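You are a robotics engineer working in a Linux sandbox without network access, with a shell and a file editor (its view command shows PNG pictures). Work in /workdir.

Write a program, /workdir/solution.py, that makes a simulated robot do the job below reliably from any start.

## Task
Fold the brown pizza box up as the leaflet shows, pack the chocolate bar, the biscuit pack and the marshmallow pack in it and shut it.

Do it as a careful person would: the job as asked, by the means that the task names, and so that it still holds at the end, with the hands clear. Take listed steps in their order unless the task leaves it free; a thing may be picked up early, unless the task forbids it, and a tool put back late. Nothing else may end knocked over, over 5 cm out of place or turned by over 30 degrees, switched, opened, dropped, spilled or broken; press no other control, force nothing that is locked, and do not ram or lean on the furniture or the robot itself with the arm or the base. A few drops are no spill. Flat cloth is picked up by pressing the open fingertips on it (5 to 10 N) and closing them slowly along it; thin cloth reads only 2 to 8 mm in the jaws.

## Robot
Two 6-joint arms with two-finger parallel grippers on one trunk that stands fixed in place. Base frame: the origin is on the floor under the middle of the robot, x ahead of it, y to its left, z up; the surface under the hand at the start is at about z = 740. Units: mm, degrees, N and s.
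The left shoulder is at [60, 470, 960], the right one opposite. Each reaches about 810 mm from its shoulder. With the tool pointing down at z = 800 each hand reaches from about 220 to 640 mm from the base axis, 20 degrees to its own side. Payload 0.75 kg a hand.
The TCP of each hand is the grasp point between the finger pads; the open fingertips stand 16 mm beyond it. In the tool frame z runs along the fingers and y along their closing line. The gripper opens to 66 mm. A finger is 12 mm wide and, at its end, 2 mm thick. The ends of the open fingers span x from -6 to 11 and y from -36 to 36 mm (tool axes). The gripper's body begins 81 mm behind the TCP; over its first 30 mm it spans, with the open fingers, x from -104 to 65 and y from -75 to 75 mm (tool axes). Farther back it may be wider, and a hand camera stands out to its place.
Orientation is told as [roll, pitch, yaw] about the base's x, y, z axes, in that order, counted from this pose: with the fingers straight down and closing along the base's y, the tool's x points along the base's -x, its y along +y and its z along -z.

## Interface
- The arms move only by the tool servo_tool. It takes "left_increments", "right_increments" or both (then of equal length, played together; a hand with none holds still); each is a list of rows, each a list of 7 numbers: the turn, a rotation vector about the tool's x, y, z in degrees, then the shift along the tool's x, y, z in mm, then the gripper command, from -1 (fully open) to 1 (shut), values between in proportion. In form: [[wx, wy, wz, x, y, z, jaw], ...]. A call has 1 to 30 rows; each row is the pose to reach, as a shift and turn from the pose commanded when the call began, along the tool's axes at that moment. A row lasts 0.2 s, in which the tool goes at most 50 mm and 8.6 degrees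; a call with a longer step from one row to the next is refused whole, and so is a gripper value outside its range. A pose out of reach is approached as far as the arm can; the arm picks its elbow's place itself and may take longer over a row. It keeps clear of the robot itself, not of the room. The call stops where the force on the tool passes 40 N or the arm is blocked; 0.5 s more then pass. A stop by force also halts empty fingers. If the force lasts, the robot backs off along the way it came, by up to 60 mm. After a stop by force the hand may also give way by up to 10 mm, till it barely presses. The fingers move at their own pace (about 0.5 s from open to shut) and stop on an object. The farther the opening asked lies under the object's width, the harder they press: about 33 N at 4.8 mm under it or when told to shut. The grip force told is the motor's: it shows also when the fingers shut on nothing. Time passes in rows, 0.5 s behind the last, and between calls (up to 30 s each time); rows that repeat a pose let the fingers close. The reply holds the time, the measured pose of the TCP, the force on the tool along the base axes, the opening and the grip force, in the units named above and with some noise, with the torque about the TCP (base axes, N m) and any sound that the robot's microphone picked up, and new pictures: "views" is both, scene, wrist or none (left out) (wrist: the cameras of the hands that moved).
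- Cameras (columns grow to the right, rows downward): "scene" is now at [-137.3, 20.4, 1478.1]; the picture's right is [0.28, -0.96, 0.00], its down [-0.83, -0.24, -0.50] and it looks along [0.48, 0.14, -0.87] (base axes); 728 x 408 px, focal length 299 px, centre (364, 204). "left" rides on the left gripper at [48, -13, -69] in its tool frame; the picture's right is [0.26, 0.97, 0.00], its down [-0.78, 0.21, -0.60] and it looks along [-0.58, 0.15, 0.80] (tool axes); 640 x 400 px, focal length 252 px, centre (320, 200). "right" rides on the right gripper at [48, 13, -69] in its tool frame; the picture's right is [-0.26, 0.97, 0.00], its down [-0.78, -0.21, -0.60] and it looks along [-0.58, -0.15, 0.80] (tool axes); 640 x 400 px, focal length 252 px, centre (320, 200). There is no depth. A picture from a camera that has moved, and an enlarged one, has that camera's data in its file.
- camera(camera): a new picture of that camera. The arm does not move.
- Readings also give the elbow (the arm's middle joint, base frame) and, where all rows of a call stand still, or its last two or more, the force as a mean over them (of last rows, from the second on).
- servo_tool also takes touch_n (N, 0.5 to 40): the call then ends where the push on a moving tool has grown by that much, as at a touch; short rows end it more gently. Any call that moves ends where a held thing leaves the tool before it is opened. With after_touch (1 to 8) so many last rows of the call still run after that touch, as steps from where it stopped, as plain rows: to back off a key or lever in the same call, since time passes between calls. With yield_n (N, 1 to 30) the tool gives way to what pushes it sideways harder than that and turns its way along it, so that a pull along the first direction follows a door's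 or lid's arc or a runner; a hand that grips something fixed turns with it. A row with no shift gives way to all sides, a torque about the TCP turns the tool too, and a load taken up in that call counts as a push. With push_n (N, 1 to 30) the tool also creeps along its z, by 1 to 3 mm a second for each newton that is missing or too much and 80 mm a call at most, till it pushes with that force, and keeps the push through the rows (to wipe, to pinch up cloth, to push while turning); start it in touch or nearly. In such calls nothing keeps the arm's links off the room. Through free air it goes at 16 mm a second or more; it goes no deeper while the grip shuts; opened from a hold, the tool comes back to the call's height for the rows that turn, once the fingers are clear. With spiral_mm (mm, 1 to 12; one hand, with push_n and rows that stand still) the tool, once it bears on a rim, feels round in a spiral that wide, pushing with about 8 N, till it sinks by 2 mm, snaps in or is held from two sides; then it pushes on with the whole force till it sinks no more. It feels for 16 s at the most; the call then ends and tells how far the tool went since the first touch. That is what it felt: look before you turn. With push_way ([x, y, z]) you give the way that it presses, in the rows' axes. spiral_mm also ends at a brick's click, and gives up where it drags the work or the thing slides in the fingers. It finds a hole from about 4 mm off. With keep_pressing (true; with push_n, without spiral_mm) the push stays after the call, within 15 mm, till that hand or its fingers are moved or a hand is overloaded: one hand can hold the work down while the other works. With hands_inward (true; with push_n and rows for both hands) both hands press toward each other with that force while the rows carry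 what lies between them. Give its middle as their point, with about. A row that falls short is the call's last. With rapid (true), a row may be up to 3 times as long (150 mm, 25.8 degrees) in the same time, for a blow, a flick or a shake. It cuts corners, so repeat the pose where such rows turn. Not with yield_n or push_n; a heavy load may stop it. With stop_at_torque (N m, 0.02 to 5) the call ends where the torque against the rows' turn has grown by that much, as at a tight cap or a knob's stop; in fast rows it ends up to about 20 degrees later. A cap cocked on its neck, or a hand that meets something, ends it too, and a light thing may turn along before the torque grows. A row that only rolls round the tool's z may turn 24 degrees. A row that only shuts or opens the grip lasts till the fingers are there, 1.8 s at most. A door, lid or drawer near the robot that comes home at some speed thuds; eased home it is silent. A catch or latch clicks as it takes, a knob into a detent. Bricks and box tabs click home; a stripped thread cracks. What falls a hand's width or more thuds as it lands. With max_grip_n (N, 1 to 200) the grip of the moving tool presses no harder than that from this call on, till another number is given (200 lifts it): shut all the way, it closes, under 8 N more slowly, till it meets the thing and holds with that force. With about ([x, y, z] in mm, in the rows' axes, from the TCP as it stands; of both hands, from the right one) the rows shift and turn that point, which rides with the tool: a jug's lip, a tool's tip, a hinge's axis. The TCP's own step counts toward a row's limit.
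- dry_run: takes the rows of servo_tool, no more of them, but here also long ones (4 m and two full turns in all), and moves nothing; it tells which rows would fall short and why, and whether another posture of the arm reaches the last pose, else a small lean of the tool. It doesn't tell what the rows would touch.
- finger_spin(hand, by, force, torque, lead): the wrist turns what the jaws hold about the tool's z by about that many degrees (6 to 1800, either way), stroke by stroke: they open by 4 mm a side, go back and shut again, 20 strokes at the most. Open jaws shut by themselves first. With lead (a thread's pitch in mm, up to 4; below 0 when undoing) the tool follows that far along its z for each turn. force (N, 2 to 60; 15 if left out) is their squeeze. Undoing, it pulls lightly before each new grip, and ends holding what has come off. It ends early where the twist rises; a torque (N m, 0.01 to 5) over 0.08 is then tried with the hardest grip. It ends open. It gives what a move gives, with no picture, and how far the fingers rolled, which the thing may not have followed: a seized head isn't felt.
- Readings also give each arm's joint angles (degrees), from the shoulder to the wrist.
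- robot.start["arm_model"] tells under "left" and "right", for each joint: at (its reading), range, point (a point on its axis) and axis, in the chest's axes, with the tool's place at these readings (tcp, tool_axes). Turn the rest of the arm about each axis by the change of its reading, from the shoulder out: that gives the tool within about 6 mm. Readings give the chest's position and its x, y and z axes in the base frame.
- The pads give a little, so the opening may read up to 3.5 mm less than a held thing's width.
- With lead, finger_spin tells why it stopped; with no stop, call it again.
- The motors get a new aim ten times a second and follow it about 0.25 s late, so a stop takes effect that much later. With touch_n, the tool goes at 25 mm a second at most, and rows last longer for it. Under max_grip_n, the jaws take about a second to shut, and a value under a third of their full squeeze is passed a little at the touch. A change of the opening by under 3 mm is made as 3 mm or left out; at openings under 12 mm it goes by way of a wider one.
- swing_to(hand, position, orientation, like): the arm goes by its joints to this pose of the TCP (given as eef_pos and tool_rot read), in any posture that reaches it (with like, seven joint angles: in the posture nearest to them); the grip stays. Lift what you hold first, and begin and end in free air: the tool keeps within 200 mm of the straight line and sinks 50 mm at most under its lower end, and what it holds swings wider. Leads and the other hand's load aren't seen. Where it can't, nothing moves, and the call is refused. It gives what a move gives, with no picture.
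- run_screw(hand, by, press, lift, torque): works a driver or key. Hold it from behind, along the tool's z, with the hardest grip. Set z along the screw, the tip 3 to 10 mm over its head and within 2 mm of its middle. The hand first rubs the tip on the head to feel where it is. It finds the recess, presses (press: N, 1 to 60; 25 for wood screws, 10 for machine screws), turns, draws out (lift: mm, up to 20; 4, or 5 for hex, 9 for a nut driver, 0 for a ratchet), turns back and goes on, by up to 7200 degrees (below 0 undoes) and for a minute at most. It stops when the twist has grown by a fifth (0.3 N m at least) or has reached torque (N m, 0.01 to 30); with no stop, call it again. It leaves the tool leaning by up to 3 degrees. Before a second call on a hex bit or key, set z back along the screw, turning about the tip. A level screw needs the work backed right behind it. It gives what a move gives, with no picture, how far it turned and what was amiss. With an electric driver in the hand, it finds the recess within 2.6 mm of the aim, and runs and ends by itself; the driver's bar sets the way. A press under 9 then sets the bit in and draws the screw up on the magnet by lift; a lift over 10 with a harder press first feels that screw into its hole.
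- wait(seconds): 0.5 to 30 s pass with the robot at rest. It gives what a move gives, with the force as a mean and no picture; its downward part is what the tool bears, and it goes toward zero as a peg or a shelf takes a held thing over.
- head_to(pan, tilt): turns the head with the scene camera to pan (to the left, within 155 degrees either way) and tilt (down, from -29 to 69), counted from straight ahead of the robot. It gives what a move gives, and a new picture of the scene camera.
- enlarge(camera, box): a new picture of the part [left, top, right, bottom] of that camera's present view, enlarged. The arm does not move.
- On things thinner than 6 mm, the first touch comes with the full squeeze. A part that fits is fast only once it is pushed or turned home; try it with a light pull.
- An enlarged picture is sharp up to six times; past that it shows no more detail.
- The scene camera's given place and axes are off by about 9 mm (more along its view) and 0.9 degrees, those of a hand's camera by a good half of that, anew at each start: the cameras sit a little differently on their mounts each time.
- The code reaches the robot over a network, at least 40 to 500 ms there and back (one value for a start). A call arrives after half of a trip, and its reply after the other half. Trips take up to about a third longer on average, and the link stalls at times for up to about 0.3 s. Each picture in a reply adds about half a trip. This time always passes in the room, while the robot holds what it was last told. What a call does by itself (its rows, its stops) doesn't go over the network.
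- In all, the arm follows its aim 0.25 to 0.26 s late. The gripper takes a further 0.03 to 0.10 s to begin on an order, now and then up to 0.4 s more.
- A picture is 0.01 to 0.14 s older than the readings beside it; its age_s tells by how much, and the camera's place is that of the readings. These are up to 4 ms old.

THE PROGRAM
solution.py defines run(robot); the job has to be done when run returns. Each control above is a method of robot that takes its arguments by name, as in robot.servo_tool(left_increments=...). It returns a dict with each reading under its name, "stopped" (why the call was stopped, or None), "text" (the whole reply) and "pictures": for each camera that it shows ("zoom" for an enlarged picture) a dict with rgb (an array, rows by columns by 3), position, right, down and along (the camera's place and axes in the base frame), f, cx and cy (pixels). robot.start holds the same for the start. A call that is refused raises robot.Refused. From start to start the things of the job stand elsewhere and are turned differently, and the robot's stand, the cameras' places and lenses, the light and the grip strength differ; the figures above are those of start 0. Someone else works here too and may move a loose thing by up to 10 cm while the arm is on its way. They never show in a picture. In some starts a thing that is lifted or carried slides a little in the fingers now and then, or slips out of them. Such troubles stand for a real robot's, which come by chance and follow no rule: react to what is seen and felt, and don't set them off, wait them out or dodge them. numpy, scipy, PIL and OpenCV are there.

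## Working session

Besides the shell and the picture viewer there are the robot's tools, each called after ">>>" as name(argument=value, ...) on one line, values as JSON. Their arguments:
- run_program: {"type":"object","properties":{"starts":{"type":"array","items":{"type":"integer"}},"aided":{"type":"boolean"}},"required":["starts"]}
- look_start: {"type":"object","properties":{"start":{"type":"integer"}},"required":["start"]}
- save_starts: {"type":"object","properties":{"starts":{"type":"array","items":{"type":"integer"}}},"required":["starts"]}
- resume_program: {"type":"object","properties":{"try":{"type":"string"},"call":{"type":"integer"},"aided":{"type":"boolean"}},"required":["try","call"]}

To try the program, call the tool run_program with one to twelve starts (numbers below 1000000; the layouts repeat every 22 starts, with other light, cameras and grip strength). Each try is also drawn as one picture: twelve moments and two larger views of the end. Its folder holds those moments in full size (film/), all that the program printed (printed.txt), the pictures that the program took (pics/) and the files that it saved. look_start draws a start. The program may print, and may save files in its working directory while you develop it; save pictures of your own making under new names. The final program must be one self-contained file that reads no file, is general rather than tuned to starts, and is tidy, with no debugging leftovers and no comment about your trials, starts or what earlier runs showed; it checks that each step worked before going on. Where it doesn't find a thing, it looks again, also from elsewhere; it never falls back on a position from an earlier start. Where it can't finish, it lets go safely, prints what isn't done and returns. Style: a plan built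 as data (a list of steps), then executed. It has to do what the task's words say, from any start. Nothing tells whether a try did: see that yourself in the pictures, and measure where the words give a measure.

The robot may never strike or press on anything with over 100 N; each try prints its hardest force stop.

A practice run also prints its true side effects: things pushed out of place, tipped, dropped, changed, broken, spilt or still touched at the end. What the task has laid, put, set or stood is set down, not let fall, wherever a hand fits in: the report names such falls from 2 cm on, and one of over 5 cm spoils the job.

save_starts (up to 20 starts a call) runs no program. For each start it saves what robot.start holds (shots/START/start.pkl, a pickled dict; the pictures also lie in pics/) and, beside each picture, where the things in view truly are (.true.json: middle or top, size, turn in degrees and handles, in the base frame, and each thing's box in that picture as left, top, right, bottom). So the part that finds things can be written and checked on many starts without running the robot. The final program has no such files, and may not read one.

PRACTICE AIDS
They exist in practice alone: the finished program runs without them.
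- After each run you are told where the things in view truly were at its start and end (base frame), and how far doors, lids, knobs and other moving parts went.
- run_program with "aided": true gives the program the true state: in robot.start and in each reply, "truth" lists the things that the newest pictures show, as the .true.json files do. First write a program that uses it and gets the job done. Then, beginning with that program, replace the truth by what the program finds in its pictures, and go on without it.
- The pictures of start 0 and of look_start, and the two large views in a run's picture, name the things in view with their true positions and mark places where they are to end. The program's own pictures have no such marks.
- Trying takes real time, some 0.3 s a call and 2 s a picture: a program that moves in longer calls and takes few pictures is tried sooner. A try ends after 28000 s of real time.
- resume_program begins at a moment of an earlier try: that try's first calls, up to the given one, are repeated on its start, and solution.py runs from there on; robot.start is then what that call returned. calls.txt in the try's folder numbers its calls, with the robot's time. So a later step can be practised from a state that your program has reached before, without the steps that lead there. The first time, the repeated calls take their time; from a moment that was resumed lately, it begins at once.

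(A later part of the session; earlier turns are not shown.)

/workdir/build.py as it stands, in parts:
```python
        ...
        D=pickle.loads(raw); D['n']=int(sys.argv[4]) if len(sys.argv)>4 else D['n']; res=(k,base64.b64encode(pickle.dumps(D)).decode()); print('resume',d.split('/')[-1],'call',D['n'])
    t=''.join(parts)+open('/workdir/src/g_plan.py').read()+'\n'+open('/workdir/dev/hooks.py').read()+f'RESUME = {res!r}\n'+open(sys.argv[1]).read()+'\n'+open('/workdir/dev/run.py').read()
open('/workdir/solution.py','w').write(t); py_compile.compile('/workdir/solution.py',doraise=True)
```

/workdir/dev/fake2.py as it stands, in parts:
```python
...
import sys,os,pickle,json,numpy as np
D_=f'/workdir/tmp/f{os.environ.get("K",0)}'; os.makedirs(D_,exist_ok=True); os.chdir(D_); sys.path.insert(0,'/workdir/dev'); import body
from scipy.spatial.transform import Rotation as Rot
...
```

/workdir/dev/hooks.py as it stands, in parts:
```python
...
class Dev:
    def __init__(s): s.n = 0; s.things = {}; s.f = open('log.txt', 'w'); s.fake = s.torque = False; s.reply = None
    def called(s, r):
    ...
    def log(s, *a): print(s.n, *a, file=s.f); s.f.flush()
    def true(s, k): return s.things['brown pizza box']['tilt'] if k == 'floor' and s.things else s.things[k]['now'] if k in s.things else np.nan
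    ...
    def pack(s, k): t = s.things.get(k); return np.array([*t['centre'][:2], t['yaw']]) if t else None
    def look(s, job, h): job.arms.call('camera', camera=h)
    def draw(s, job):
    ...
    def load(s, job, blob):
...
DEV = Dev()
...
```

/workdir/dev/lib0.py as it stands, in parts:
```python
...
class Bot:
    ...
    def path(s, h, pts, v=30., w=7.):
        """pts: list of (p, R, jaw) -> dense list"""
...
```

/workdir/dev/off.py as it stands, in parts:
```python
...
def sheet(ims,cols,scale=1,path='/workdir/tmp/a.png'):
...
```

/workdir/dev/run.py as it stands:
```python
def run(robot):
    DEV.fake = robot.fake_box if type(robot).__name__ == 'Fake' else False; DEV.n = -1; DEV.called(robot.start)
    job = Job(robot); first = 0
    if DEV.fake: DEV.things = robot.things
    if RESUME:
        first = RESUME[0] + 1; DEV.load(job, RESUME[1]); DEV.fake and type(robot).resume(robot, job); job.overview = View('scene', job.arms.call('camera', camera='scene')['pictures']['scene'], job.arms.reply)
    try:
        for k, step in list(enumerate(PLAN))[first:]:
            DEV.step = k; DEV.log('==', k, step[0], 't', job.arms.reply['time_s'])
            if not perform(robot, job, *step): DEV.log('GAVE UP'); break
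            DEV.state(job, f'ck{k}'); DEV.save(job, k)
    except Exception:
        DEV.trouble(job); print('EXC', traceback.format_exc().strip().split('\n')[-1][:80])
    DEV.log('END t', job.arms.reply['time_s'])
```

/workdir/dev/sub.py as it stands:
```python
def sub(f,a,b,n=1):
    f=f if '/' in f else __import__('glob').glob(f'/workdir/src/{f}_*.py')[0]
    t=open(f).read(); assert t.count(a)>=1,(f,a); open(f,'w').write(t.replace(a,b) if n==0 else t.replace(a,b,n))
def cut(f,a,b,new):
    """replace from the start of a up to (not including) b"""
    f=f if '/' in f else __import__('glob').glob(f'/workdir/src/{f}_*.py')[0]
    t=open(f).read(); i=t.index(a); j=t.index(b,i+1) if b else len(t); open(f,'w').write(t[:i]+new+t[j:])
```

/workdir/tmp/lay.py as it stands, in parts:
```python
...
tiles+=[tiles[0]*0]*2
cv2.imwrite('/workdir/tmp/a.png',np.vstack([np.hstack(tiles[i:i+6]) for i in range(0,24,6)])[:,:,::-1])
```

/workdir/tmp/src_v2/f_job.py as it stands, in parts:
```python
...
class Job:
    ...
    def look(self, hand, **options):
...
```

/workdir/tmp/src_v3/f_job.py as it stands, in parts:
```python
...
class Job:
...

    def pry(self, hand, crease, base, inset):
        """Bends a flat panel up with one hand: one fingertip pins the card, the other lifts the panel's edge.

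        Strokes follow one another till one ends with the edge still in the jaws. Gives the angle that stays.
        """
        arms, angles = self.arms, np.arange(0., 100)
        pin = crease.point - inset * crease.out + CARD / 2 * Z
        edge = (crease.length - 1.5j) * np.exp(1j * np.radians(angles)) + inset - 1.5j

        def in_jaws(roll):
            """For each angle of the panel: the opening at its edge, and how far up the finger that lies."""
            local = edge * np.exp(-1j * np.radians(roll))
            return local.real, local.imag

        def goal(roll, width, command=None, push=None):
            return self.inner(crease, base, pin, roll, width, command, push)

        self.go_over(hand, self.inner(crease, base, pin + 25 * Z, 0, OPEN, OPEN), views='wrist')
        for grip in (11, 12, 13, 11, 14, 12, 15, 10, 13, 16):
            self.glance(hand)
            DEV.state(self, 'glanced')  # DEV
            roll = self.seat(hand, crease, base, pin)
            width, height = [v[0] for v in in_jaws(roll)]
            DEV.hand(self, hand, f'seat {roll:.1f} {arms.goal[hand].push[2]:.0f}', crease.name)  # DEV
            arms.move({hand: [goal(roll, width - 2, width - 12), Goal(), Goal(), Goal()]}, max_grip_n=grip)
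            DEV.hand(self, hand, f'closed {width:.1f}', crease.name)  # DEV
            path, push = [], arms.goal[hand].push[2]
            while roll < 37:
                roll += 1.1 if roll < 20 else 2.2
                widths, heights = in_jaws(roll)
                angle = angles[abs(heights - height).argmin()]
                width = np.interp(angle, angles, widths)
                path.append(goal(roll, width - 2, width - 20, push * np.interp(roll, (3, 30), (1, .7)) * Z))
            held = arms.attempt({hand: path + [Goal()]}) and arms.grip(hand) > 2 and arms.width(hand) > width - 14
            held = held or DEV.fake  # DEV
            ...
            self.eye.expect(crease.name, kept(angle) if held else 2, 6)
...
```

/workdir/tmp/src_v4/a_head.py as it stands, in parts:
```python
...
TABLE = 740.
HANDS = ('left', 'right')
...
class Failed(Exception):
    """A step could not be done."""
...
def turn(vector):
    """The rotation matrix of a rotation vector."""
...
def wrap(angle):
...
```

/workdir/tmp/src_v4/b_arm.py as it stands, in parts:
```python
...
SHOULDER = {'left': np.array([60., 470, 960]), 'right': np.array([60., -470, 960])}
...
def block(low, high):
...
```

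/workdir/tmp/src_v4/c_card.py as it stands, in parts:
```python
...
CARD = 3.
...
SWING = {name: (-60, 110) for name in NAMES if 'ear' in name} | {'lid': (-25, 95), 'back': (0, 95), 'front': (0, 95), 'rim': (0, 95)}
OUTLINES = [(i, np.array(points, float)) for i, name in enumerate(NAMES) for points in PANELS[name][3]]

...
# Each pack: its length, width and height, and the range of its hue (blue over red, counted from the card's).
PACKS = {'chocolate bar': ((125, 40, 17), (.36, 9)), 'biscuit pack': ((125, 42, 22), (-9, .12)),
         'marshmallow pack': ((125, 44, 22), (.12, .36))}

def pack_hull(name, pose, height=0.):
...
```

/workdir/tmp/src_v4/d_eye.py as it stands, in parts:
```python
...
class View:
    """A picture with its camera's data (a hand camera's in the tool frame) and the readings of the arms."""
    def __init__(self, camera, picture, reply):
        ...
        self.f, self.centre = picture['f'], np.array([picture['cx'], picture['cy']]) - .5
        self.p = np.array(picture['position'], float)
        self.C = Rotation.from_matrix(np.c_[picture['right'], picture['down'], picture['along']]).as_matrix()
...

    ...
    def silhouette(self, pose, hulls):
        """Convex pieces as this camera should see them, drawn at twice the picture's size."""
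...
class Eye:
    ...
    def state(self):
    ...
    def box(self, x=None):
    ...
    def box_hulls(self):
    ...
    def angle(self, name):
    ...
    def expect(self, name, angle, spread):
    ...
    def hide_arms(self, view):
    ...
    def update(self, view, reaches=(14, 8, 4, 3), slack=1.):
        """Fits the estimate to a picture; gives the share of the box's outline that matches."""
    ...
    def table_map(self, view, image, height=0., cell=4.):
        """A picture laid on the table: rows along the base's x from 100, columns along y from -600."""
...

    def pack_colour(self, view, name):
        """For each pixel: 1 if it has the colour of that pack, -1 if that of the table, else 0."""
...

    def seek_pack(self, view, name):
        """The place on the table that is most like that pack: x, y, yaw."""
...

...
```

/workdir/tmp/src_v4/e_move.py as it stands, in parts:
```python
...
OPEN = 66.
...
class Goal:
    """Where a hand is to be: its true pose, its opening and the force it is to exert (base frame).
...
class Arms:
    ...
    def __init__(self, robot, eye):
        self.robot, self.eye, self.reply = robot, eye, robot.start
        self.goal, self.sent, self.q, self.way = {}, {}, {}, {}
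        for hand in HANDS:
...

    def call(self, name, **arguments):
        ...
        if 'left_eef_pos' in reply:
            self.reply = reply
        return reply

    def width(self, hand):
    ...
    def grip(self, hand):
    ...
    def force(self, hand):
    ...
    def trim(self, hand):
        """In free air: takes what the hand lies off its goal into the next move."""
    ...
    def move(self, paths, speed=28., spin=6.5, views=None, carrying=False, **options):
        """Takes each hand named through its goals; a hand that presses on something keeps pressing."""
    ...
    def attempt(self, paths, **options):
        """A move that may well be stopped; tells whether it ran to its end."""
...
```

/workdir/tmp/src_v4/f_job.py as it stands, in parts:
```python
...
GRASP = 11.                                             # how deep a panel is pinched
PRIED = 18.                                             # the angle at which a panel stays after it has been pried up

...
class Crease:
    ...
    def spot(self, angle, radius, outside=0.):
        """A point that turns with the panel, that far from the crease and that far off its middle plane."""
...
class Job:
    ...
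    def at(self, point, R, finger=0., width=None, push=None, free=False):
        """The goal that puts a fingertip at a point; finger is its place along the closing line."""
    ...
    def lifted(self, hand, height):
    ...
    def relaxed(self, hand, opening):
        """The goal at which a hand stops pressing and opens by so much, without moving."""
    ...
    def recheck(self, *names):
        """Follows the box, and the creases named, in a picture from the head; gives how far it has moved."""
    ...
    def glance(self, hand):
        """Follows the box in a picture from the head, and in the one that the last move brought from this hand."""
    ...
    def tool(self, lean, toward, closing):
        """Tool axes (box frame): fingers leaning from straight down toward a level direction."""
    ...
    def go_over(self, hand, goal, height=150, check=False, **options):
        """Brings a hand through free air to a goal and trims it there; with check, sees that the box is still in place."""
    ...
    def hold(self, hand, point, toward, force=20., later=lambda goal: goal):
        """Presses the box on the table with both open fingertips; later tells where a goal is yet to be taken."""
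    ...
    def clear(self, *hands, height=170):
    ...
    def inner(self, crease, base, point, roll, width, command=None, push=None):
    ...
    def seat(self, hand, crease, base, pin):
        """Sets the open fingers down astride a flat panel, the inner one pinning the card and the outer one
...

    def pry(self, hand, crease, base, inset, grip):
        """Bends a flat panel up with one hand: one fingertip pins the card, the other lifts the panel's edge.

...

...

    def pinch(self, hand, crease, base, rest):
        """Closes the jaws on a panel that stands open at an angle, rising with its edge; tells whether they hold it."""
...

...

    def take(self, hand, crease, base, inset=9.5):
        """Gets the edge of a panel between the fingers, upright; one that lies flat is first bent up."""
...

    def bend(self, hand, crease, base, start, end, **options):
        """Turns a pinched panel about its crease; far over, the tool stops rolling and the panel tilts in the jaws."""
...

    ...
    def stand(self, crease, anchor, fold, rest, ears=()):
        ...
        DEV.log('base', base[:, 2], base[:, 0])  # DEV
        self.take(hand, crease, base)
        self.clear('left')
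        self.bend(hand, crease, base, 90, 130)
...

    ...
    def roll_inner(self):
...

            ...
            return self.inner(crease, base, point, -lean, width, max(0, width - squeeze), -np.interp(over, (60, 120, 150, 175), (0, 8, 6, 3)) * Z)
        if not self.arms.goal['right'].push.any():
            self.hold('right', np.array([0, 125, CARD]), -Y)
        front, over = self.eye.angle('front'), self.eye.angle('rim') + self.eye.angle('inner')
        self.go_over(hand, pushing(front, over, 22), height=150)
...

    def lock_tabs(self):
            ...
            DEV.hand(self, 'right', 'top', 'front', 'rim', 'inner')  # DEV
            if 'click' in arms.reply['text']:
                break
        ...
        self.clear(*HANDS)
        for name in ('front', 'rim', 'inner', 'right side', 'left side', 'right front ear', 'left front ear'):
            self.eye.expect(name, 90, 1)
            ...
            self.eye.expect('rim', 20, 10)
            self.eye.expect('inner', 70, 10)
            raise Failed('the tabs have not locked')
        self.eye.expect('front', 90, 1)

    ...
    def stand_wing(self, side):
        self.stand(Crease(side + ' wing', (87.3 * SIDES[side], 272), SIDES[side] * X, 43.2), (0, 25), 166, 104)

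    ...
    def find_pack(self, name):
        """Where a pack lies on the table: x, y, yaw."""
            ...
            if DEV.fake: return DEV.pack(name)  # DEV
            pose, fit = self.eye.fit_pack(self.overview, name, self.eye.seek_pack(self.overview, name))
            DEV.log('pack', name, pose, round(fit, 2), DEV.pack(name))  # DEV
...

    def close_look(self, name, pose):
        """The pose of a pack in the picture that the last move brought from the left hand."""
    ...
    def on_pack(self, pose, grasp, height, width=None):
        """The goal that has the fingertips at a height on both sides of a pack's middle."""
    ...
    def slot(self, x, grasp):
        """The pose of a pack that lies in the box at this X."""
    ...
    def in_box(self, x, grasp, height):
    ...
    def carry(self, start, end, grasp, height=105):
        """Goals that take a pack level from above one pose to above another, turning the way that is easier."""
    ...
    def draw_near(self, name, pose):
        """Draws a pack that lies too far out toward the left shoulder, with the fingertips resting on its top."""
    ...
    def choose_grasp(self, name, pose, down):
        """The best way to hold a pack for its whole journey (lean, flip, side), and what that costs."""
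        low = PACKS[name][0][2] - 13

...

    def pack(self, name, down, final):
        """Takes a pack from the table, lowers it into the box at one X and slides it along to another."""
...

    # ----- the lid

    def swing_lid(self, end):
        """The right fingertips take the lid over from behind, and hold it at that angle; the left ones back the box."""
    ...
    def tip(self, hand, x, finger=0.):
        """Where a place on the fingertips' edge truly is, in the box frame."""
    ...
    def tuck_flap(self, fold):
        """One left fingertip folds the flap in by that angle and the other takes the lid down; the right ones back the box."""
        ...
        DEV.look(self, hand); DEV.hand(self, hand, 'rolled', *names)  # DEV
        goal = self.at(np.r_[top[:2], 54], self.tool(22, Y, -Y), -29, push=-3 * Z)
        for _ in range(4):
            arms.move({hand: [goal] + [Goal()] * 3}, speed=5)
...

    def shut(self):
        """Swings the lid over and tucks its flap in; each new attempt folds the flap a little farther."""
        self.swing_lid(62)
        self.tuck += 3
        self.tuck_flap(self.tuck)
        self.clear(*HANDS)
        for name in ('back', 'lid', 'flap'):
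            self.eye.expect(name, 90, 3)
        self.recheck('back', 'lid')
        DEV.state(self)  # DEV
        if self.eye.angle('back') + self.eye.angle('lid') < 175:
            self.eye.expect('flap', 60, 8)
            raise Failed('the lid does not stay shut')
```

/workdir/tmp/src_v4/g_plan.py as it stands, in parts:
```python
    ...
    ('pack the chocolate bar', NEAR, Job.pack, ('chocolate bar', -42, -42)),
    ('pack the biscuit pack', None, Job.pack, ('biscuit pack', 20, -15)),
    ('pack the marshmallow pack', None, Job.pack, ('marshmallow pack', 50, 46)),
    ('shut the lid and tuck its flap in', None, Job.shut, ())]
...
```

```bash
cd /workdir && cat > tmp/e.py <<'EOF'
import sys; sys.path.insert(0,'/workdir/dev')
from sub import *
cut('f','    def pry(self','    def pinch(self','''    def pry(self, hand, crease, base, inset):
        """Bends a flat panel up with one hand: one fingertip pins the card, the other lifts the panel's edge,
        with pauses in which the crease gives. Tells for how much of the stroke, up to 1, the edge was held."""
        arms, pin, width = self.arms, crease.point - inset * crease.out + CARD / 2 * Z, crease.length + inset

        def goal(roll, command=None, push=None):
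            return self.inner(crease, base, pin, roll, np.interp(roll, (20, 38), (width - 2, width - 5)), command, push)
        self.go_over(hand, self.inner(crease, base, pin + 25 * Z, 0, OPEN, OPEN), views='wrist')
        self.glance(hand)
        roll = self.seat(hand, crease, base, pin)
        DEV.hand(self, hand, f'seat {roll:.1f} {arms.goal[hand].push[2]:.0f}', crease.name)  # DEV
        arms.move({hand: [goal(roll, width - 18), Goal(), Goal(), Goal()]}, max_grip_n=13.5)
        stages = [roll + np.r_[-.8, -1.5, np.arange(-1.5, 7, .8)], *np.split(np.linspace(roll + 7.5, 21, 15), 3), np.r_[22.5:39:2, 38.5, 38.5]]
        push, held = arms.goal[hand].push, 0
        for rolls in stages:
            moved = arms.attempt({hand: [goal(roll, push=push * np.interp(roll, (21, 33), (1, .65))) for roll in rolls]})
            DEV.hand(self, hand, 'stage', crease.name)  # DEV
            if DEV.fake: arms.reply[hand + '_grasp_force'] = 9  # DEV
            if not moved or arms.grip(hand) < 2:
                break
            held += 1
            if held == 1:
                push = push - np.clip(19 - arms.force(hand)[2], 0, 6) * Z
        roll, width = rolls[-1], min(OPEN, arms.width(hand) + 4)
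        arms.move({hand: [Goal(push=.4 * arms.goal[hand].push), self.relaxed(hand, 4), Goal(), self.inner(crease, base, pin + 25 * Z, roll, width),
                          self.inner(crease, base, pin + 25 * Z, roll - 8, OPEN, OPEN), self.inner(crease, base, pin + 25 * Z, 0, OPEN), Goal()]},
                  spin=5, views='wrist')
        arms.trim(hand)
        DEV.hand(self, hand, 'rolled', crease.name)  # DEV
        if held > 2:
            self.eye.expect(crease.name, self.eye.angle(crease.name) / 2 + (PRIED if held == len(stages) else 5), 6)
        return held / len(stages)

''')
cut('f','    def take(self','    def bend(self','''    def take(self, hand, crease, base, inset=9.5, strokes=1):
        """Gets the edge of a panel between the fingers, upright; one that lies flat is first bent up by so many strokes."""
        rest = min(90, self.eye.angle(crease.name))
        for _ in range(9):
            if rest > 35:
                self.go_over(hand, self.at(crease.spot(rest, crease.length) + 25 * Z, base, width=OPEN), views='wrist')
            else:
                held = self.pry(hand, crease, base, inset)
                strokes -= held == 1
                stands_clear = held == 0 and self.eye.angle(crease.name) > 12
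                if strokes > 0 and not stands_clear:
                    continue
                rest = PRIED
            self.glance(hand)
            DEV.state(self, 'pried')  # DEV
            if self.pinch(hand, crease, base, rest):
                return self.eye.expect(crease.name, 50, 10)
            self.arms.move({hand: [self.relaxed(hand, 20), Goal(), self.lifted(hand, 100)]})
            rest, strokes = PRIED, 1
            self.eye.expect(crease.name, rest, 10)
        raise Failed(f'the {crease.name} could not be lifted')

''')
sub('f',"        self.take(hand, crease, base)\n        self.clear('left')","        self.take(hand, crease, base, strokes=2 if ears else 1)\n        self.clear('left')")
# tabs
cut('f',"        if not self.arms.goal['right'].push.any():","        front, over = self.eye","""        if self.arms.clicks >= 2:
            return self.check_front()
        if not self.arms.goal['right'].push.any():
            self.hold('right', np.array([0, 125, CARD]), -Y)
""")
cut('f',"            if 'click' in arms.reply['text']:","        for name in ('front', 'rim', 'inner', 'right side'","""            if arms.clicks >= 2:
                break
        arms.attempt({'right': [self.relaxed('right', 0), self.at(top - 20 * R[:, 2], R), self.at(top - 35 * R[:, 2] + [0, 90, 25], R)]})
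        arms.move({'left': [self.relaxed('left', 0), Goal(width=OPEN), Goal(), Goal(), self.lifted('left', 110)]})
        self.clear(*HANDS)
        self.check_front()

    def check_front(self):
""")
sub('f',"""            self.eye.expect('inner', 70, 10)
""","""            self.eye.expect('inner', 70, 10)
            self.arms.clicks = 0
""")
sub('e',"self.goal, self.sent, self.q, self.way = {}, {}, {}, {}","self.goal, self.sent, self.q, self.way, self.clicks = {}, {}, {}, {}, 0")
sub('e',"            self.reply = reply\n","            self.reply = reply\n            self.clicks += ''.join(re.findall('heard.*', reply['text'])).count('click')\n")
# shut
sub('f',"goal = self.at(np.r_[top[:2], 54], self.tool(22, Y, -Y), -29, push=-3 * Z)\n        for _ in range(4):","XXX")
cut('f',"XXX","    def shut(self)",'''self.press_lid(self.tool(22, Y, -Y), min(top[1], -62), 58)
        arms.move({'right': [Goal(arms.goal['right'].p + self.eye.box()[1] @ Y * 20)]})

    def press_lid(self, R, y, width):
        """The rear left fingertip presses the lid down level with the rim, and waits for the creases to settle."""
        arms, hand = self.arms, 'left'
        goals = [self.at(np.array([0, y, z]), R, -width / 2, width, -push * Z) for z, push in ((66, 1), (54, 3))]
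        for _ in range(4):
            arms.move({hand: goals + [Goal()] * 3}, speed=5)
            DEV.look(self, hand); DEV.hand(self, hand, 'pressed', 'back', 'lid', 'flap', 'right wing', 'left wing')  # DEV
            excess = self.tip(hand, 2.5, -width / 2)[2] - 53.5
            if excess < 1.2 or arms.force(hand)[2] > 12:
                break
            goals = [Goal(push=arms.goal[hand].push - min(3, 1 + excess / 2) * Z)]
        arms.move({hand: [Goal()] * 25})
        arms.move({hand: [self.relaxed(hand, 0), self.lifted(hand, 130)]}, speed=8)

    def gape(self):
        """Clears the hands and tells by what angle the lid stands open."""
        self.clear(*HANDS)
        for name in ('back', 'lid', 'flap'):
            self.eye.expect(name, 90, 3)
        self.recheck('back', 'lid')
        DEV.state(self)  # DEV
        return 180 - self.eye.angle('back') - self.eye.angle('lid')

''')
cut('f','    def shut(self)',None,'''    def shut(self):
        """Swings the lid over and tucks its flap in; each new attempt folds the flap a little farther."""
        gape = 180 - self.eye.angle('back') - self.eye.angle('lid')
        if gape > 14:
            self.swing_lid(62)
            self.tuck += 3
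            self.tuck_flap(self.tuck)
            gape = self.gape()
        if 3 < gape <= 14:
            R = self.tool(22, Y, -Y)
            self.go_over('left', self.at(np.array([0, -66, 105]), R, width=0), check=True)
            self.press_lid(R, -66, 0)
            gape = self.gape()
        if gape > 5:
            self.eye.expect('flap', 60 if gape > 14 else 90, 8)
            raise Failed('the lid does not stay shut')
''')
EOF
python3 tmp/e.py && cat > dev/pry.py <<'EOF'
import sys,glob,re
for d in sorted(glob.glob(f'/workdir/runs/{sys.argv[1]}*')):
    out=[]; last=None; top=0; n=0
    for l in open(d+'/log.txt'):
        w=l.split()
        if len(w)<3: continue
        if w[1] in('seat','stage','rolled','pinched'):
            name,a,g=w[-2],float(w[-1]),float(w[-3])
            if name!=last: out.append(f'\n  {name}:'); last=name
            if w[1]=='seat': top=n=0
            if w[1]=='stage' and g>2: top=a; n+=1
            if w[1]=='rolled': out.append(f'{top:.0f}{"H" if n==5 else "x"}{a:.0f}')
            if w[1]=='pinched': out.append(f'P{a:.0f}')
    print(d[-8:],re.sub(' +',' ',' '.join(out).replace('\n',' |')))
EOF
sed -n '/def lock_tabs/,/def raise_back/p' src/f_job.py; cat dev/fake2.py
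```

```text
    def lock_tabs(self):
        """Presses on the rim and eases the squeeze on the walls, till the tabs are heard to click."""
        arms, top, R = self.arms, np.array([65, -91.5, 56.]), self.tool(38, -X, X)
        self.go_over('right', self.at(top + 20 * Z, R, width=0), height=110)
        self.bear_down('right', self.at(top, R), 20)
        for force in (25, 29, 32, 34):
            self.press('right', force)
            arms.move({'left': [Goal(width=0)] + [Goal()] * 4 + [Goal(width=12.5)] + [Goal()] * 5})
            DEV.hand(self, 'right', 'top', 'front', 'rim', 'inner')  # DEV
            if arms.clicks >= 2:
                break
        arms.attempt({'right': [self.relaxed('right', 0), self.at(top - 20 * R[:, 2], R), self.at(top - 35 * R[:, 2] + [0, 90, 25], R)]})
        arms.move({'left': [self.relaxed('left', 0), Goal(width=OPEN), Goal(), Goal(), self.lifted('left', 110)]})
        self.clear(*HANDS)
        self.check_front()

    def check_front(self):
        for name in ('front', 'rim', 'inner', 'right side', 'left side', 'right front ear', 'left front ear'):
            self.eye.expect(name, 90, 1)
        self.recheck('front')
        if self.eye.angle('front') < 80:
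            self.eye.expect('rim', 20, 10)
            self.eye.expect('inner', 70, 10)
            self.arms.clicks = 0
            raise Failed('the tabs have not locked')
        self.eye.expect('front', 90, 1)

    def raise_back(self):
"""kinematics-only stand-in: python3 dev/fake2.py START..  (reach, step size, clearance, python errors of solution.py)"""
import sys,os,pickle,json,numpy as np
D_=f'/workdir/tmp/f{os.environ.get("K",0)}'; os.makedirs(D_,exist_ok=True); os.chdir(D_); sys.path.insert(0,'/workdir/dev'); import body
from scipy.spatial.transform import Rotation as Rot
from scipy.spatial import cKDTree
class Fake:
    class Refused(Exception): pass
    def __init__(s,n,G):
        s.worst={}; s.G=G; s.start=pickle.load(open(f'/workdir/shots/{n}/start.pkl','rb')); d={}
        for c in ['scene','left','right']:
            for x in json.load(open(f'/workdir/shots/{n}/pics/000_{c}.true.json'))['things']: d[x['name']]=x
        s.things=d; b=d['brown pizza box']; s.fake_box=eval(os.environ['BOX']) if 'BOX' in os.environ else [*b['centre'][:2],b['yaw']%360]
        s.st=dict(s.start,left_grasp_force=10,right_grasp_force=10); s.n=0; s.w={'left':66,'right':66}; s.P={h:G['read_pose'](s.st,h) for h in s.w}; s.rows=0; s.pics=0; s.msgs=[]
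    def resume(s,job):
        for h in s.w: s.P[h]=job.arms.sent[h]=(job.arms.goal[h].p,job.arms.goal[h].R); s.w[h]=job.arms.goal[h].width
        job.eye.x[:30]=0
    def chk(s,h,p,R):
        G=s.G; q=G['joints_of'](h,p,R); D=np.linalg.norm(p-199.8*R[:,2]-G['SHOULDER'][h]); bad=[]
        k=getattr(G['DEV'],'step',0); m=max((min(603-D,(70-q[1]-78.8)*3),h[0]+'f'),(q[4]*2,h[0]+'p'),((175-abs(q[3]))/2,h[0]+'r'),((175-abs(q[5]))/2,h[0]+'6'),key=lambda v:-v[0]); s.worst[k]=min(s.worst.get(k,(999,)),m)
        if D>592: bad.append(f'far{D:.0f}')
        if q[4]<8 or q[4]>125: bad.append('pitch')
        if q[1]+78.8>67: bad.append(f'sh{q[1]+78.8:.0f}')
        if abs(q[3])>170 or abs(q[5])>172: bad.append(f'roll{q[3]:.0f},{q[4]:.0f},{q[5]:.0f}')
        p0,R0=s.P[h]
        if np.linalg.norm(p-p0)>49.5 or np.linalg.norm(G['turn_of'](R@R0.T))>8.55: bad.append('STEP')
        o=G['OTHER'][h]; A=body.cloud(h,p,R,s.w[h])
        if np.linalg.norm(p-s.P[o][0])<400:
            d=body.clearance(A,body.cloud(o,*s.P[o],s.w[o]))
            if d<15: bad.append(f'hands{d:.0f}'); os.environ.get('V') and print(s.n,h,round(d),p.round(),R[:,0].round(1),s.P[o][0].round(),s.P[o][1][:,0].round(1))
        if A[0][:,2].min()<745: bad.append(f'table{A[0][:,2].min():.0f}')
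        Q=np.vstack(A); s.worst[k]=min(s.worst[k],(np.maximum(Q[:,0]-170,Q[:,2]-880).min(),h[0]+'P'))
        if ((Q[:,0]<178)&(Q[:,2]<895)).any(): bad.append('plate')
        s.P[h]=(p,R); s.st[h+'_eef_pos']=list(p); s.st[h+'_tool_rot']=list(Rot.from_matrix(R@G['DOWN']).as_euler('xyz',degrees=True)); s.st[h+'_grip_width']=s.w[h]
        return f'{s.n}{h[0]}:{",".join(bad)}' if bad else None
    def out(s):
        r=dict(s.st); r['pictures']=dict(s.start['pictures']); r['pictures']['zoom']=r['pictures']['scene']; return r
    def servo_tool(s,**k):
        s.n+=1; s.n=s.G['DEV'].n+1; P=dict(s.P); ms={}; s.pics+=bool(k.get('views'))
        n=len(k.get('left_increments') or k['right_increments']); s.rows+=n
        for i in range(n):
            for h in ('left','right'):
                if h+'_increments' in k:
                    r=k[h+'_increments'][i]; p,R=P[h]; s.w[h]=max(2,33*(1-r[6])); m=s.chk(h,p+R@r[3:6],R@Rot.from_rotvec(np.radians(r[:3])).as_matrix())
                    if m: ms.setdefault(h,[]).append(m)
        for m in ms.values(): s.msgs.append(m[len(m)//2])
        return s.out()
    def __getattr__(s,name):
        def f(**k): s.n+=1; s.pics+=1; return s.out()
        return f
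for n in (sys.argv[1:] if sys.argv[1]!='all' else range(22)):
    G={'__name__':'x'}; exec(compile(open('/workdir/solution.py').read(),'solution.py','exec'),G)
    f=Fake(int(n),G); G['run'](f); os.environ.get('W') and (print(' '.join(f'{k}:{v[0]:.0f}{v[1]}' for k,v in f.worst.items() if v[0]<25)) or sys.exit()); print('start',n,'calls',f.n,'pics',f.pics,'s',f.rows//5,' '.join(f.msgs[:14]),len(f.msgs) or '')
```

View /workdir/shots/8/pics/000_scene.png

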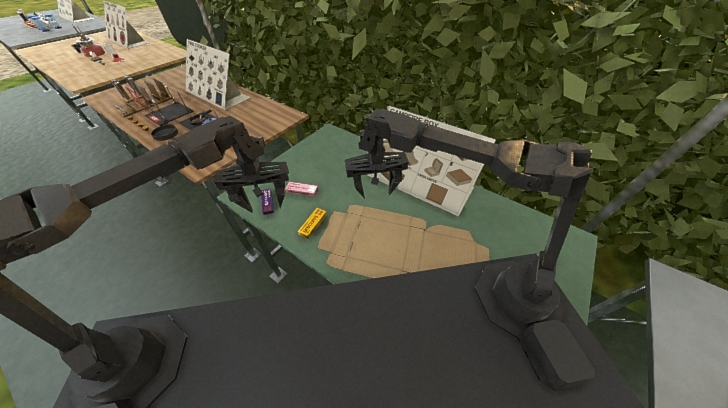

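```bash
cd /workdir && python3 - <<'EOF'
import json,pickle,numpy as np,cv2
for n in range(22):
    d={}
    for c in ['scene','left','right']:
        for x in json.load(open(f'shots/{n}/pics/000_{c}.true.json'))['things']: d[x['name']]=x
    if n==8: print([k for k in d if 'pizza' not in k])
    print(n,*[f"{k[:4]}({d[k]['centre'][0]:.0f},{d[k]['centre'][1]:.0f},{d[k]['yaw']%(360 if 'pizza' in k else 180):.0f})" for k in ['brown pizza box','chocolate bar','biscuit pack','marshmallow pack'] if k in d])
s=pickle.load(open('shots/8/start.pkl','rb')); p=s['pictures']['scene']
x,y=np.meshgrid(np.arange(1000,50,-1.5),np.arange(650,-750,-1.5),indexing='ij')
P=np.dstack([x,y,x*0+740])-p['position']; C=np.c_[p['right'],p['down'],p['along']]; d=P@C
im=cv2.remap(np.asarray(p['rgb']),np.float32(p['cx']+p['f']*d[...,0]/d[...,2]),np.float32(p['cy']+p['f']*d[...,1]/d[...,2]),cv2.INTER_CUBIC)
for a in range(100,1000,100): cv2.line(im,(0,int((1000-a)/1.5)),(8,int((1000-a)/1.5)),(255,0,0)); cv2.putText(im,str(a),(10,int((1000-a)/1.5)+4),0,.4,(255,0,0))
for a in range(-700,700,100): cv2.putText(im,str(a),(int((650-a)/1.5)-10,625),0,.4,(255,0,0))
import sys; G={}; exec(''.join(open(f'src/{f}').read() for f in ['a_head.py','b_arm.py','c_card.py']),G)
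for i,Q in G['OUTLINES']:
    Q=np.c_[Q,0*Q[:,0]]@G['turn'](G['Z']*182).T+[418,-44,0]; cv2.polylines(im,[np.int32(np.c_[(650-Q[:,1])/1.5,(1000-Q[:,0])/1.5])],True,(255,0,255),1)
cv2.imwrite('tmp/a.png',im[:,:,::-1])
EOF
```

```text
0 brow(374,-32,157) choc(315,269,124) bisc(423,298,111) mars(528,350,77)
1 brow(362,-20,183) choc(323,336,59) bisc(520,216,3) mars(592,326,46)
2 brow(416,-28,167) choc(250,296,106) bisc(335,285,78) mars(497,266,111)
3 brow(472,-42,180) choc(362,315,119) bisc(511,312,88) mars(621,256,51)
4 brow(418,-15,182) choc(315,324,135) bisc(441,355,83) mars(556,320,75)
5 brow(372,-40,157) choc(275,259,72) bisc(449,408,99) mars(431,251,173)
6 brow(389,-4,165) choc(344,293,112) bisc(452,337,95) mars(551,293,95)
7 brow(466,-68,181) choc(562,355,2) bisc(369,295,0) mars(568,227,166)
['chocolate bar', 'biscuit pack', 'marshmallow pack']
8 brow(353,-161,155) choc(606,248,9) bisc(466,71,145) mars(650,111,70)
9 brow(386,-4,172) choc(321,344,24) bisc(450,285,92) mars(565,338,79)
10 brow(385,-90,203) choc(308,230,177) bisc(371,362,27) mars(451,258,176)
11 brow(438,-28,166) choc(262,233,106) bisc(394,261,70) mars(570,267,161)
12 brow(370,-39,187) choc(311,282,112) bisc(531,270,97) mars(622,261,76)
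13 brow(470,-28,198) choc(381,236,3) bisc(485,260,88) mars(606,256,144)
14 brow(388,-53,184) choc(351,333,80) bisc(461,275,65) mars(577,292,71)
15 brow(450,-85,195) choc(369,263,92) bisc(543,279,73) mars(685,267,78)
16 brow(392,-30,186) choc(338,309,94) bisc(448,266,98) mars(586,280,36)
17 brow(379,-68,191) choc(324,289,125) bisc(474,273,67) mars(650,206,102)
18 brow(403,-93,165) choc(339,286,55) bisc(578,252,89) mars(480,368,14)
19 brow(412,-27,146) choc(323,265,82) bisc(432,344,132) mars(599,239,146)
20 brow(461,6,160) choc(343,273,101) bisc(470,279,45) mars(623,298,15)
21 brow(443,-88,201) choc(395,243,85) bisc(465,300,93) mars(670,276,84)
```

View /workdir/tmp/a.png

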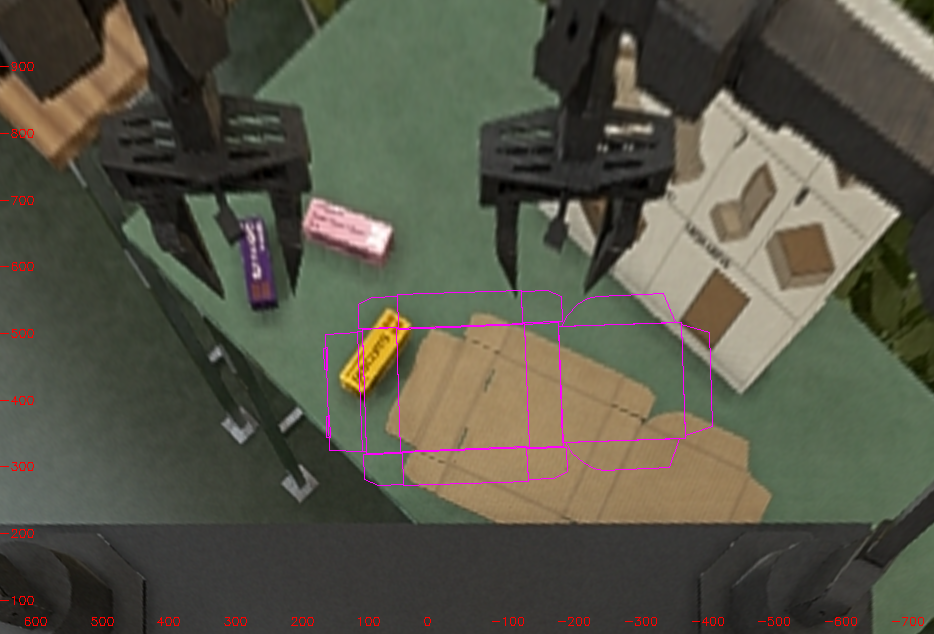

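```bash
cd /workdir && cat > tmp/e.py <<'EOF'
import sys; sys.path.insert(0,'/workdir/dev')
from sub import *
cut('d','    def pack_colour(self','    def seek_pack(self','''    def pack_colour(self, view, name, inside=False):
        """For each pixel on the table or inside the tray: 1 if it has the colour of that pack, -1 if that of the ground, else 0."""
        self.hide_arms(view)
        red, blue = view.redness - self.card[view.camera][0], view.blueness - self.card[view.camera][1]
        (low, high), (origin, B) = PACKS[name][1], self.box()
        if inside:
            ground = abs(blue - red) < .1
            shown = view.silhouette(self.camera(view), [block((-89, -89, 54), (89, 89, 54)) @ B.T + origin]) > 0
        else:
            ground = (red < -.14) & (red + blue < 0)
            shown = cv2.dilate(view.silhouette(self.camera(view), self.box_hulls()), np.ones((7, 7))) == 0
        colour = np.where(ground, -1, (low < blue - red) & (blue - red < high) & (red > -.12))
        return np.float32(colour * (shown > view.hidden)[::2, ::2])

''')
cut('d','    def seek_pack(self',None,'''    def seek_pack(self, view, name, inside=False):
        """The place that is most like that pack: x, y, yaw."""
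        seen, best = self.table_map(view, self.pack_colour(view, name, inside), 12), (-np.inf,)
        grid = np.dstack(np.mgrid[-24:25, -24:25]) * 4.
        for yaw in range(0, 180, 6):
            beyond = (abs(grid @ turn(Z * yaw)[:2, :2]) - np.array(PACKS[name][0][:2]) / 2).max(2)
            within, around = beyond < 0, (beyond > 10) & (beyond < 26)
            score = cv2.filter2D(seen, -1, np.float32(2 * within / within.sum() - around / around.sum()), borderType=cv2.BORDER_CONSTANT)
            row, column = np.unravel_index(score.argmax(), score.shape)
            best = max(best, (score.max(), 100 + 4 * row, -600 + 4 * column, yaw))
        return np.array(best[1:], float)

    def fit_pack(self, view, name, pose=None, inside=False):
        """Shifts a pack's outline till it covers most of its colour; gives the pose and how well it fits, up to 1."""
        colour, camera = self.pack_colour(view, name, inside), self.camera(view)
        pose = self.seek_pack(view, name, inside) if pose is None else pose

        def cover(pose):
            mask = (view.silhouette(camera, [pack_hull(name, pose, CARD * inside)]) > view.hidden)[::2, ::2]
            return colour[mask].sum(), mask.sum()
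        for step in (12, 8, 5, 3, 3, 2, 1, 1, .5):
            for way in (turn(Z * pose[2]) * [1, 1, .7]).T:
                pose = max((pose + k * step * way for k in (0, -1, 1)), key=lambda pose: cover(pose)[0])
        return pose, cover(pose)[0] / max(cover(pose)[1], 250)
''')
sub('f',"self.eye.fit_pack(self.overview, name, self.eye.seek_pack(self.overview, name))","self.eye.fit_pack(self.overview, name)")
EOF
python3 tmp/e.py; cat dev/off.py | head -30; ls runs/072_start44 | grep '^v4[4-7]'
```

```text
"""offline vision: from off import *"""
import glob,pickle,json,sys,os,numpy as np,cv2
G={}
def reload():
    t=''.join(open(f).read() for f in sorted(glob.glob('/workdir/src/[a-f]_*.py')))+open('/workdir/dev/hooks.py').read().replace("open('log.txt', 'w')","open('/dev/null', 'w')")
    exec(compile(t,'src','exec'),G); globals().update({k:v for k,v in G.items() if not k.startswith('__')})
reload()
def load(path):
    d=pickle.load(open(path,'rb')); d['picture']['rgb']=cv2.imdecode(d['picture']['rgb'],-1)
    e=Eye(); vars(e).update(d['eye']); return d,e,View(d['camera'],d['picture'],d['reply'])
def views(run): return sorted(glob.glob(f'/workdir/runs/{run}*/v[0-9]*.pkl'))
def overlay(e):
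    view,x,goal,miss=e.last; im=np.uint8(255*(view.rgb/255.)**.7).copy(); pose,fr=e.scene(view,x); im[view.hidden[::2,::2]>0,2]|=64
    for i,P in OUTLINES:
        Q=np.c_[P,np.full(len(P),1.5)]@fr[0][i].T+fr[1][i]
        if ((Q-pose[0])@pose[1][:,2]>10).all(): cv2.polylines(im,[np.int32(view.project(pose,Q)*4)],True,(255,0,255),1,cv2.LINE_AA,2)
    for u,m in zip(goal,miss): cv2.circle(im,tuple(np.int32(u+.5).tolist()),1,(255,255,0) if abs(m)<1.5 else (255,0,0),-1)
    return im
def sheet(ims,cols,scale=1,path='/workdir/tmp/a.png'):
    h,w=max(i.shape[0] for i in ims),max(i.shape[1] for i in ims); S=np.zeros((h*-(-len(ims)//cols),w*cols,3),np.uint8)
    for k,i in enumerate(ims): S[k//cols*h:k//cols*h+i.shape[0],k%cols*w:k%cols*w+i.shape[1]]=i
    cv2.imwrite(path,cv2.resize(S,None,fx=scale,fy=scale,interpolation=cv2.INTER_AREA)[:,:,::-1])
v444_scene.pkl
v446_left.pkl
v447_left.pkl
v452_scene.pkl
v457_scene.pkl
v459_left.pkl
v460_left.pkl
v465_scene.pkl
v470_scene.pkl
v472_scene.pkl
v478_scene.pkl
```

```bash
cd /workdir && cat > tmp/t.py <<'EOF'
import sys; sys.path.insert(0,'/workdir/dev')
from off import *
import re
ims=[]
for d in sorted(glob.glob('/workdir/runs/072*')):
    ns=[int(l.split()[0]) for l in open(d+'/log.txt') if ' packed ' in l]
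    for k,n in enumerate(ns):
        D,e,v=load(f'{d}/v{n:03d}_scene.pkl'); e.update(v,reaches=(24,14,8,4,3)); o,B=e.box(); out=[]
        for name in PACKS:
            pose,fit=e.fit_pack(v,name,inside=True); out.append(f'{name[:4]} {(B.T@(np.r_[pose[:2],TABLE]-o))[:2].round()} {wrap(2*(pose[2]-e.x[32]-90))/2:.0f} {fit:.2f}')
        print(d[-2:],k,*out)
    if ns: ims.append(v.rgb)
sheet(ims,3,.6)
EOF
python3 tmp/t.py
```

```text
44 0 choc [-41.   7.] 0 0.82 bisc [-41.   7.] -0 -0.03 mars [-41.   8.] -2 0.03
44 1 choc [-58.   9.] 1 0.58 bisc [-7.  5.] 2 0.77 mars [-59.   9.] -1 0.04
44 2 choc [-58.   9.] 1 0.59 bisc [-12.   6.] -3 0.66 mars [45.  6.] -0 0.69
51 0 choc [-43.   1.] 0 0.78 bisc [-43.   1.] -1 -0.01 mars [-44.   1.] -0 0.11
51 1 choc [-56.   2.] 3 0.56 bisc [-7.  7.] 2 0.83 mars [-51.   2.] 2 0.04
51 2 choc [-56.   2.] 2 0.49 bisc [-15.   7.] 5 0.68 mars [29.  3.] -1 0.67
59 0 choc [-42.   3.] 0 0.81 bisc [-43. -23.] -7 -0.05 mars [-42.   3.] -1 0.07
59 1 choc [-56.   5.] 0 0.63 bisc [-5.  3.] 0 0.84 mars [-51.   4.] -1 0.05
59 2 choc [-55.   5.] 0 0.56 bisc [-10.   5.] -1 0.74 mars [46.  1.] -0 0.67
63 0 choc [-40.   2.] -0 0.85 bisc [-43. -23.] -7 0.04 mars [-42.   2.] -1 0.04
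63 1 choc [-56.   3.] -0 0.60 bisc [-6.  2.] 2 0.75 mars [-56.   3.] -2 0.04
63 2 choc [-56.   4.] -0 0.57 bisc [-8.  3.] 2 0.66 mars [46.  3.] 0 0.66
68 0 choc [-41.   2.] -0 0.83 bisc [-41.   1.] -0 -0.06 mars [-41.   2.] -1 0.06
68 1 choc [-56.   3.] -2 0.60 bisc [-7.  2.] 2 0.78 mars [-52.   3.] 1 0.04
68 2 choc [-57.   3.] -1 0.58 bisc [-9.  3.] 1 0.67 mars [44. -1.] 1 0.70
```

View /workdir/tmp/a.png

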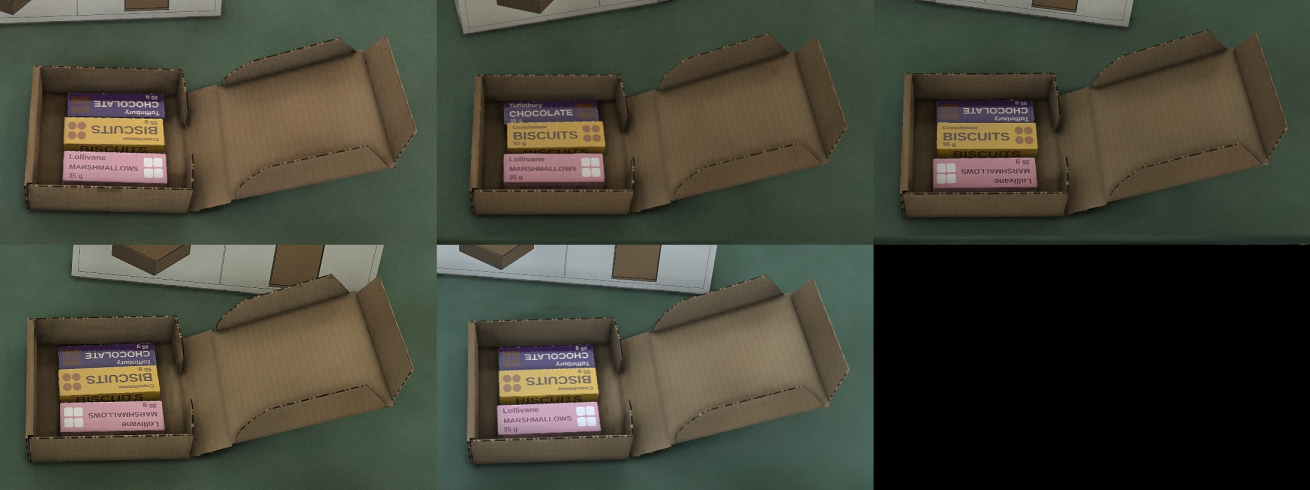

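```bash
cd /workdir && ./S 072 'ck17|ck12' 220 | sed 's/.*\] [0-9.]* 0 //' ; cat > tmp/e.py <<'EOF'
import sys; sys.path.insert(0,'/workdir/dev')
from sub import *
cut('f','    def pack(self','    # ----- the lid','''    def packed(self, name):
        """Whether the last picture from the head shows this pack in the tray."""
        if DEV.fake: return name in DEV.done  # DEV
        pose, fit = self.eye.fit_pack(self.view, name, inside=True)
        DEV.log('inside', name, (self.eye.box()[1].T @ (np.r_[pose[:2], TABLE] - self.eye.box()[0]))[:2], round(fit, 2))  # DEV
        return fit > .35

    def pick_up(self, name, down):
        """Closes the left hand lightly on a pack; gives the pack's pose and the grasp."""
        arms, hand, (_, wide, tall) = self.arms, 'left', PACKS[name][0]
        for _ in range(3):
            pose = self.find_pack(name)
            cost, grasp = self.choose_grasp(name, pose, down)
            DEV.log('grasp', grasp, round(cost, 2))  # DEV
            if cost < 1.3 or np.linalg.norm(pose[:2] - SHOULDER[hand][:2]) < 570:
                break
            self.draw_near(name, pose)
        self.go_over(hand, self.on_pack(pose, grasp, 70, OPEN), height=130, views='wrist')
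        pose = self.close_look(name, pose)
        arms.move({hand: [self.on_pack(pose, grasp, tall + 14), Goal()]}, speed=14, views='wrist')
        arms.trim(hand)
        pose = self.close_look(name, pose)
        arms.move({hand: [self.on_pack(pose, grasp, tall + 14), self.on_pack(pose, grasp, tall - BITE), Goal()]}, speed=10)
        arms.trim(hand)
        arms.move({hand: [Goal(), Goal(width=0)] + [Goal()] * 8}, max_grip_n=5)
        DEV.hand(self, hand, 'gripped')  # DEV
        if DEV.fake: arms.reply['left_grip_width'] = wide  # DEV
        if abs(arms.width(hand) - wide) > 6:
            raise Failed(f'the {name} is not between the fingers')
        return pose, grasp

    def pack(self, name, down, final):
        """Takes a pack from the table, lowers it into the box at one X and slides it along to another."""
        arms, hand, (_, wide, tall) = self.arms, 'left', PACKS[name][0]
        if self.packed(name):
            return
        (pose, grasp), low = self.pick_up(name, down), tall - BITE
        try:
            arms.move({hand: self.carry(pose, self.slot(down, grasp), grasp) + [Goal()]}, carrying=True, speed=22)
            arms.trim(hand)
            DEV.hand(self, hand, 'above')  # DEV
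            self.recheck()
            path = (down, 90), (down, 55), (down, 18), (max(final, down - 4), 4), (max(final, down - 4), 4), (final, 3), (final, -1.5)
            arms.move({hand: [self.in_box(x, grasp, low + height) for x, height in path] + [Goal(), Goal()]}, carrying=True, speed=10)
        except Failed:
            if abs(arms.width(hand) - wide) < 6:        # it is still held: back on the table with it
                arms.attempt({hand: [self.lifted(hand, 120), self.on_pack(pose, grasp, 105), self.on_pack(pose, grasp, low - 1.5), Goal()]}, speed=12)
            raise
        DEV.look(self, hand); DEV.hand(self, hand, 'down')  # DEV
        arms.move({hand: [Goal(width=arms.width(hand) + 7), Goal(), Goal(), Goal(), self.lifted(hand, 90)]}, speed=14)
        self.clear(hand, height=130)
        self.recheck()
        DEV.packed(name)  # DEV
        if not self.packed(name):
            raise Failed(f'the {name} is not to be seen in the box')

''')
sub('f',"low = PACKS[name][0][2] - 13","low = PACKS[name][0][2] - BITE")
sub('f',"PRIED = 18. ","BITE = 13.                                              # how far below its top a pack is gripped\nPRIED = 18. ")
sub('g',"('biscuit pack', 20, -15)","('biscuit pack', 20, -9)")
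sub('g',"('marshmallow pack', 50, 46)","('marshmallow pack', 51, 47)")
sub('f',"(0, 25), 166, 104)","(0, 25), 164, 102)")
sub('/workdir/dev/hooks.py',"    def look(s","""    def packed(s, name):
        s.done.add(name); t = s.things.get(name); b = s.things.get('brown pizza box')
        if t and b: s.log('packed', turn(-Z * b['yaw']) @ (np.array(t['centre']) - b['centre']), wrap(t['yaw'] - b['yaw']), t.get('tilt'))
    def look(s""")
sub('/workdir/dev/hooks.py',"s.n = 0; s.things","s.done = set(); s.n = 0; s.things")
sub('/workdir/dev/run.py',"job.overview = View('scene', job.arms.call('camera', camera='scene')['pictures']['scene'], job.arms.reply)","job.overview = job.view = View('scene', job.arms.call('camera', camera='scene')['pictures']['scene'], job.arms.reply)")
EOF
python3 tmp/e.py && python3 build.py dev/all.py && (K=1 python3 dev/fake2.py 1 3 & K=2 python3 dev/fake2.py 10 20; wait); grep -E "TROUBLE|END" tmp/f1/log.txt tmp/f2/log.txt
```

```text
# 072_start44
rim 90~1/84 inner 90~1/95 back 1~1/2 lid -0~1/-1 flap 54~1/51 rbe 84~2/84 rw 97~3/98 lbe 86~1/85 lw 104~0/102
rim 90~1/84 inner 90~1/95 back 88~0/88 lid 90~0/94 flap 90~3/86 rbe 85~1/90 rw 96~3/97 lbe 86~1/90 lw 104~0/102
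# 072_start51
lid 1~1/0 flap 54~0/52 rbe 84~2/82 rw 96~3/97 lbe 84~0/84 lw 102~1/87
back 88~0/88 flap 90~3/87 rbe 85~1/90 rw 97~1/96 lbe 84~0/89 lw 102~1/88
# 072_start59
back 0~1/1 lid 0~1/-1 flap 54~0/53 rbe 85~2/85 rw 97~3/98 ls 93~0/91 lbe 87~1/86 lw 98~1/88
rim 90~1/87 back 88~0/88 lid 91~0/93 flap 90~3/87 rbe 85~1/90 rw 98~1/97 ls 93~0/91 lbe 87~0/90 lw 98~1/89
# 072_start63
rim 90~1/85 inner 90~1/94 back 1~1/2 lid -0~1/-1 flap 54~0/52 rbe 86~2/84 rw 96~3/98 lbe 86~0/85 lw 101~1/91
rim 90~1/85 inner 90~1/94 back 89~0/88 rbe 86~1/90 rw 98~1/97 lbe 86~0/90 lw 101~1/91
# 072_start68
rim 90~1/85 inner 90~1/94 back 0~1/2 lid 0~1/-1 flap 55~0/53 rbe 85~3/85 rw 97~3/98 lbe 86~1/86 lw 102~1/87
rim 90~1/85 inner 90~1/94 back 88~0/88 flap 90~3/87 rbe 86~1/89 rw 98~1/97 lbe 86~0/90 lw 102~1/88
# 072_start79
start 10 calls 459 pics 155 s 736  
start 20 calls 460 pics 155 s 742  
start 1 calls 460 pics 155 s 740 1r:far596 1
start 3 calls 459 pics 155 s 742  
tmp/f1/log.txt:459 END t 0.0
tmp/f2/log.txt:460 END t 0.0
```

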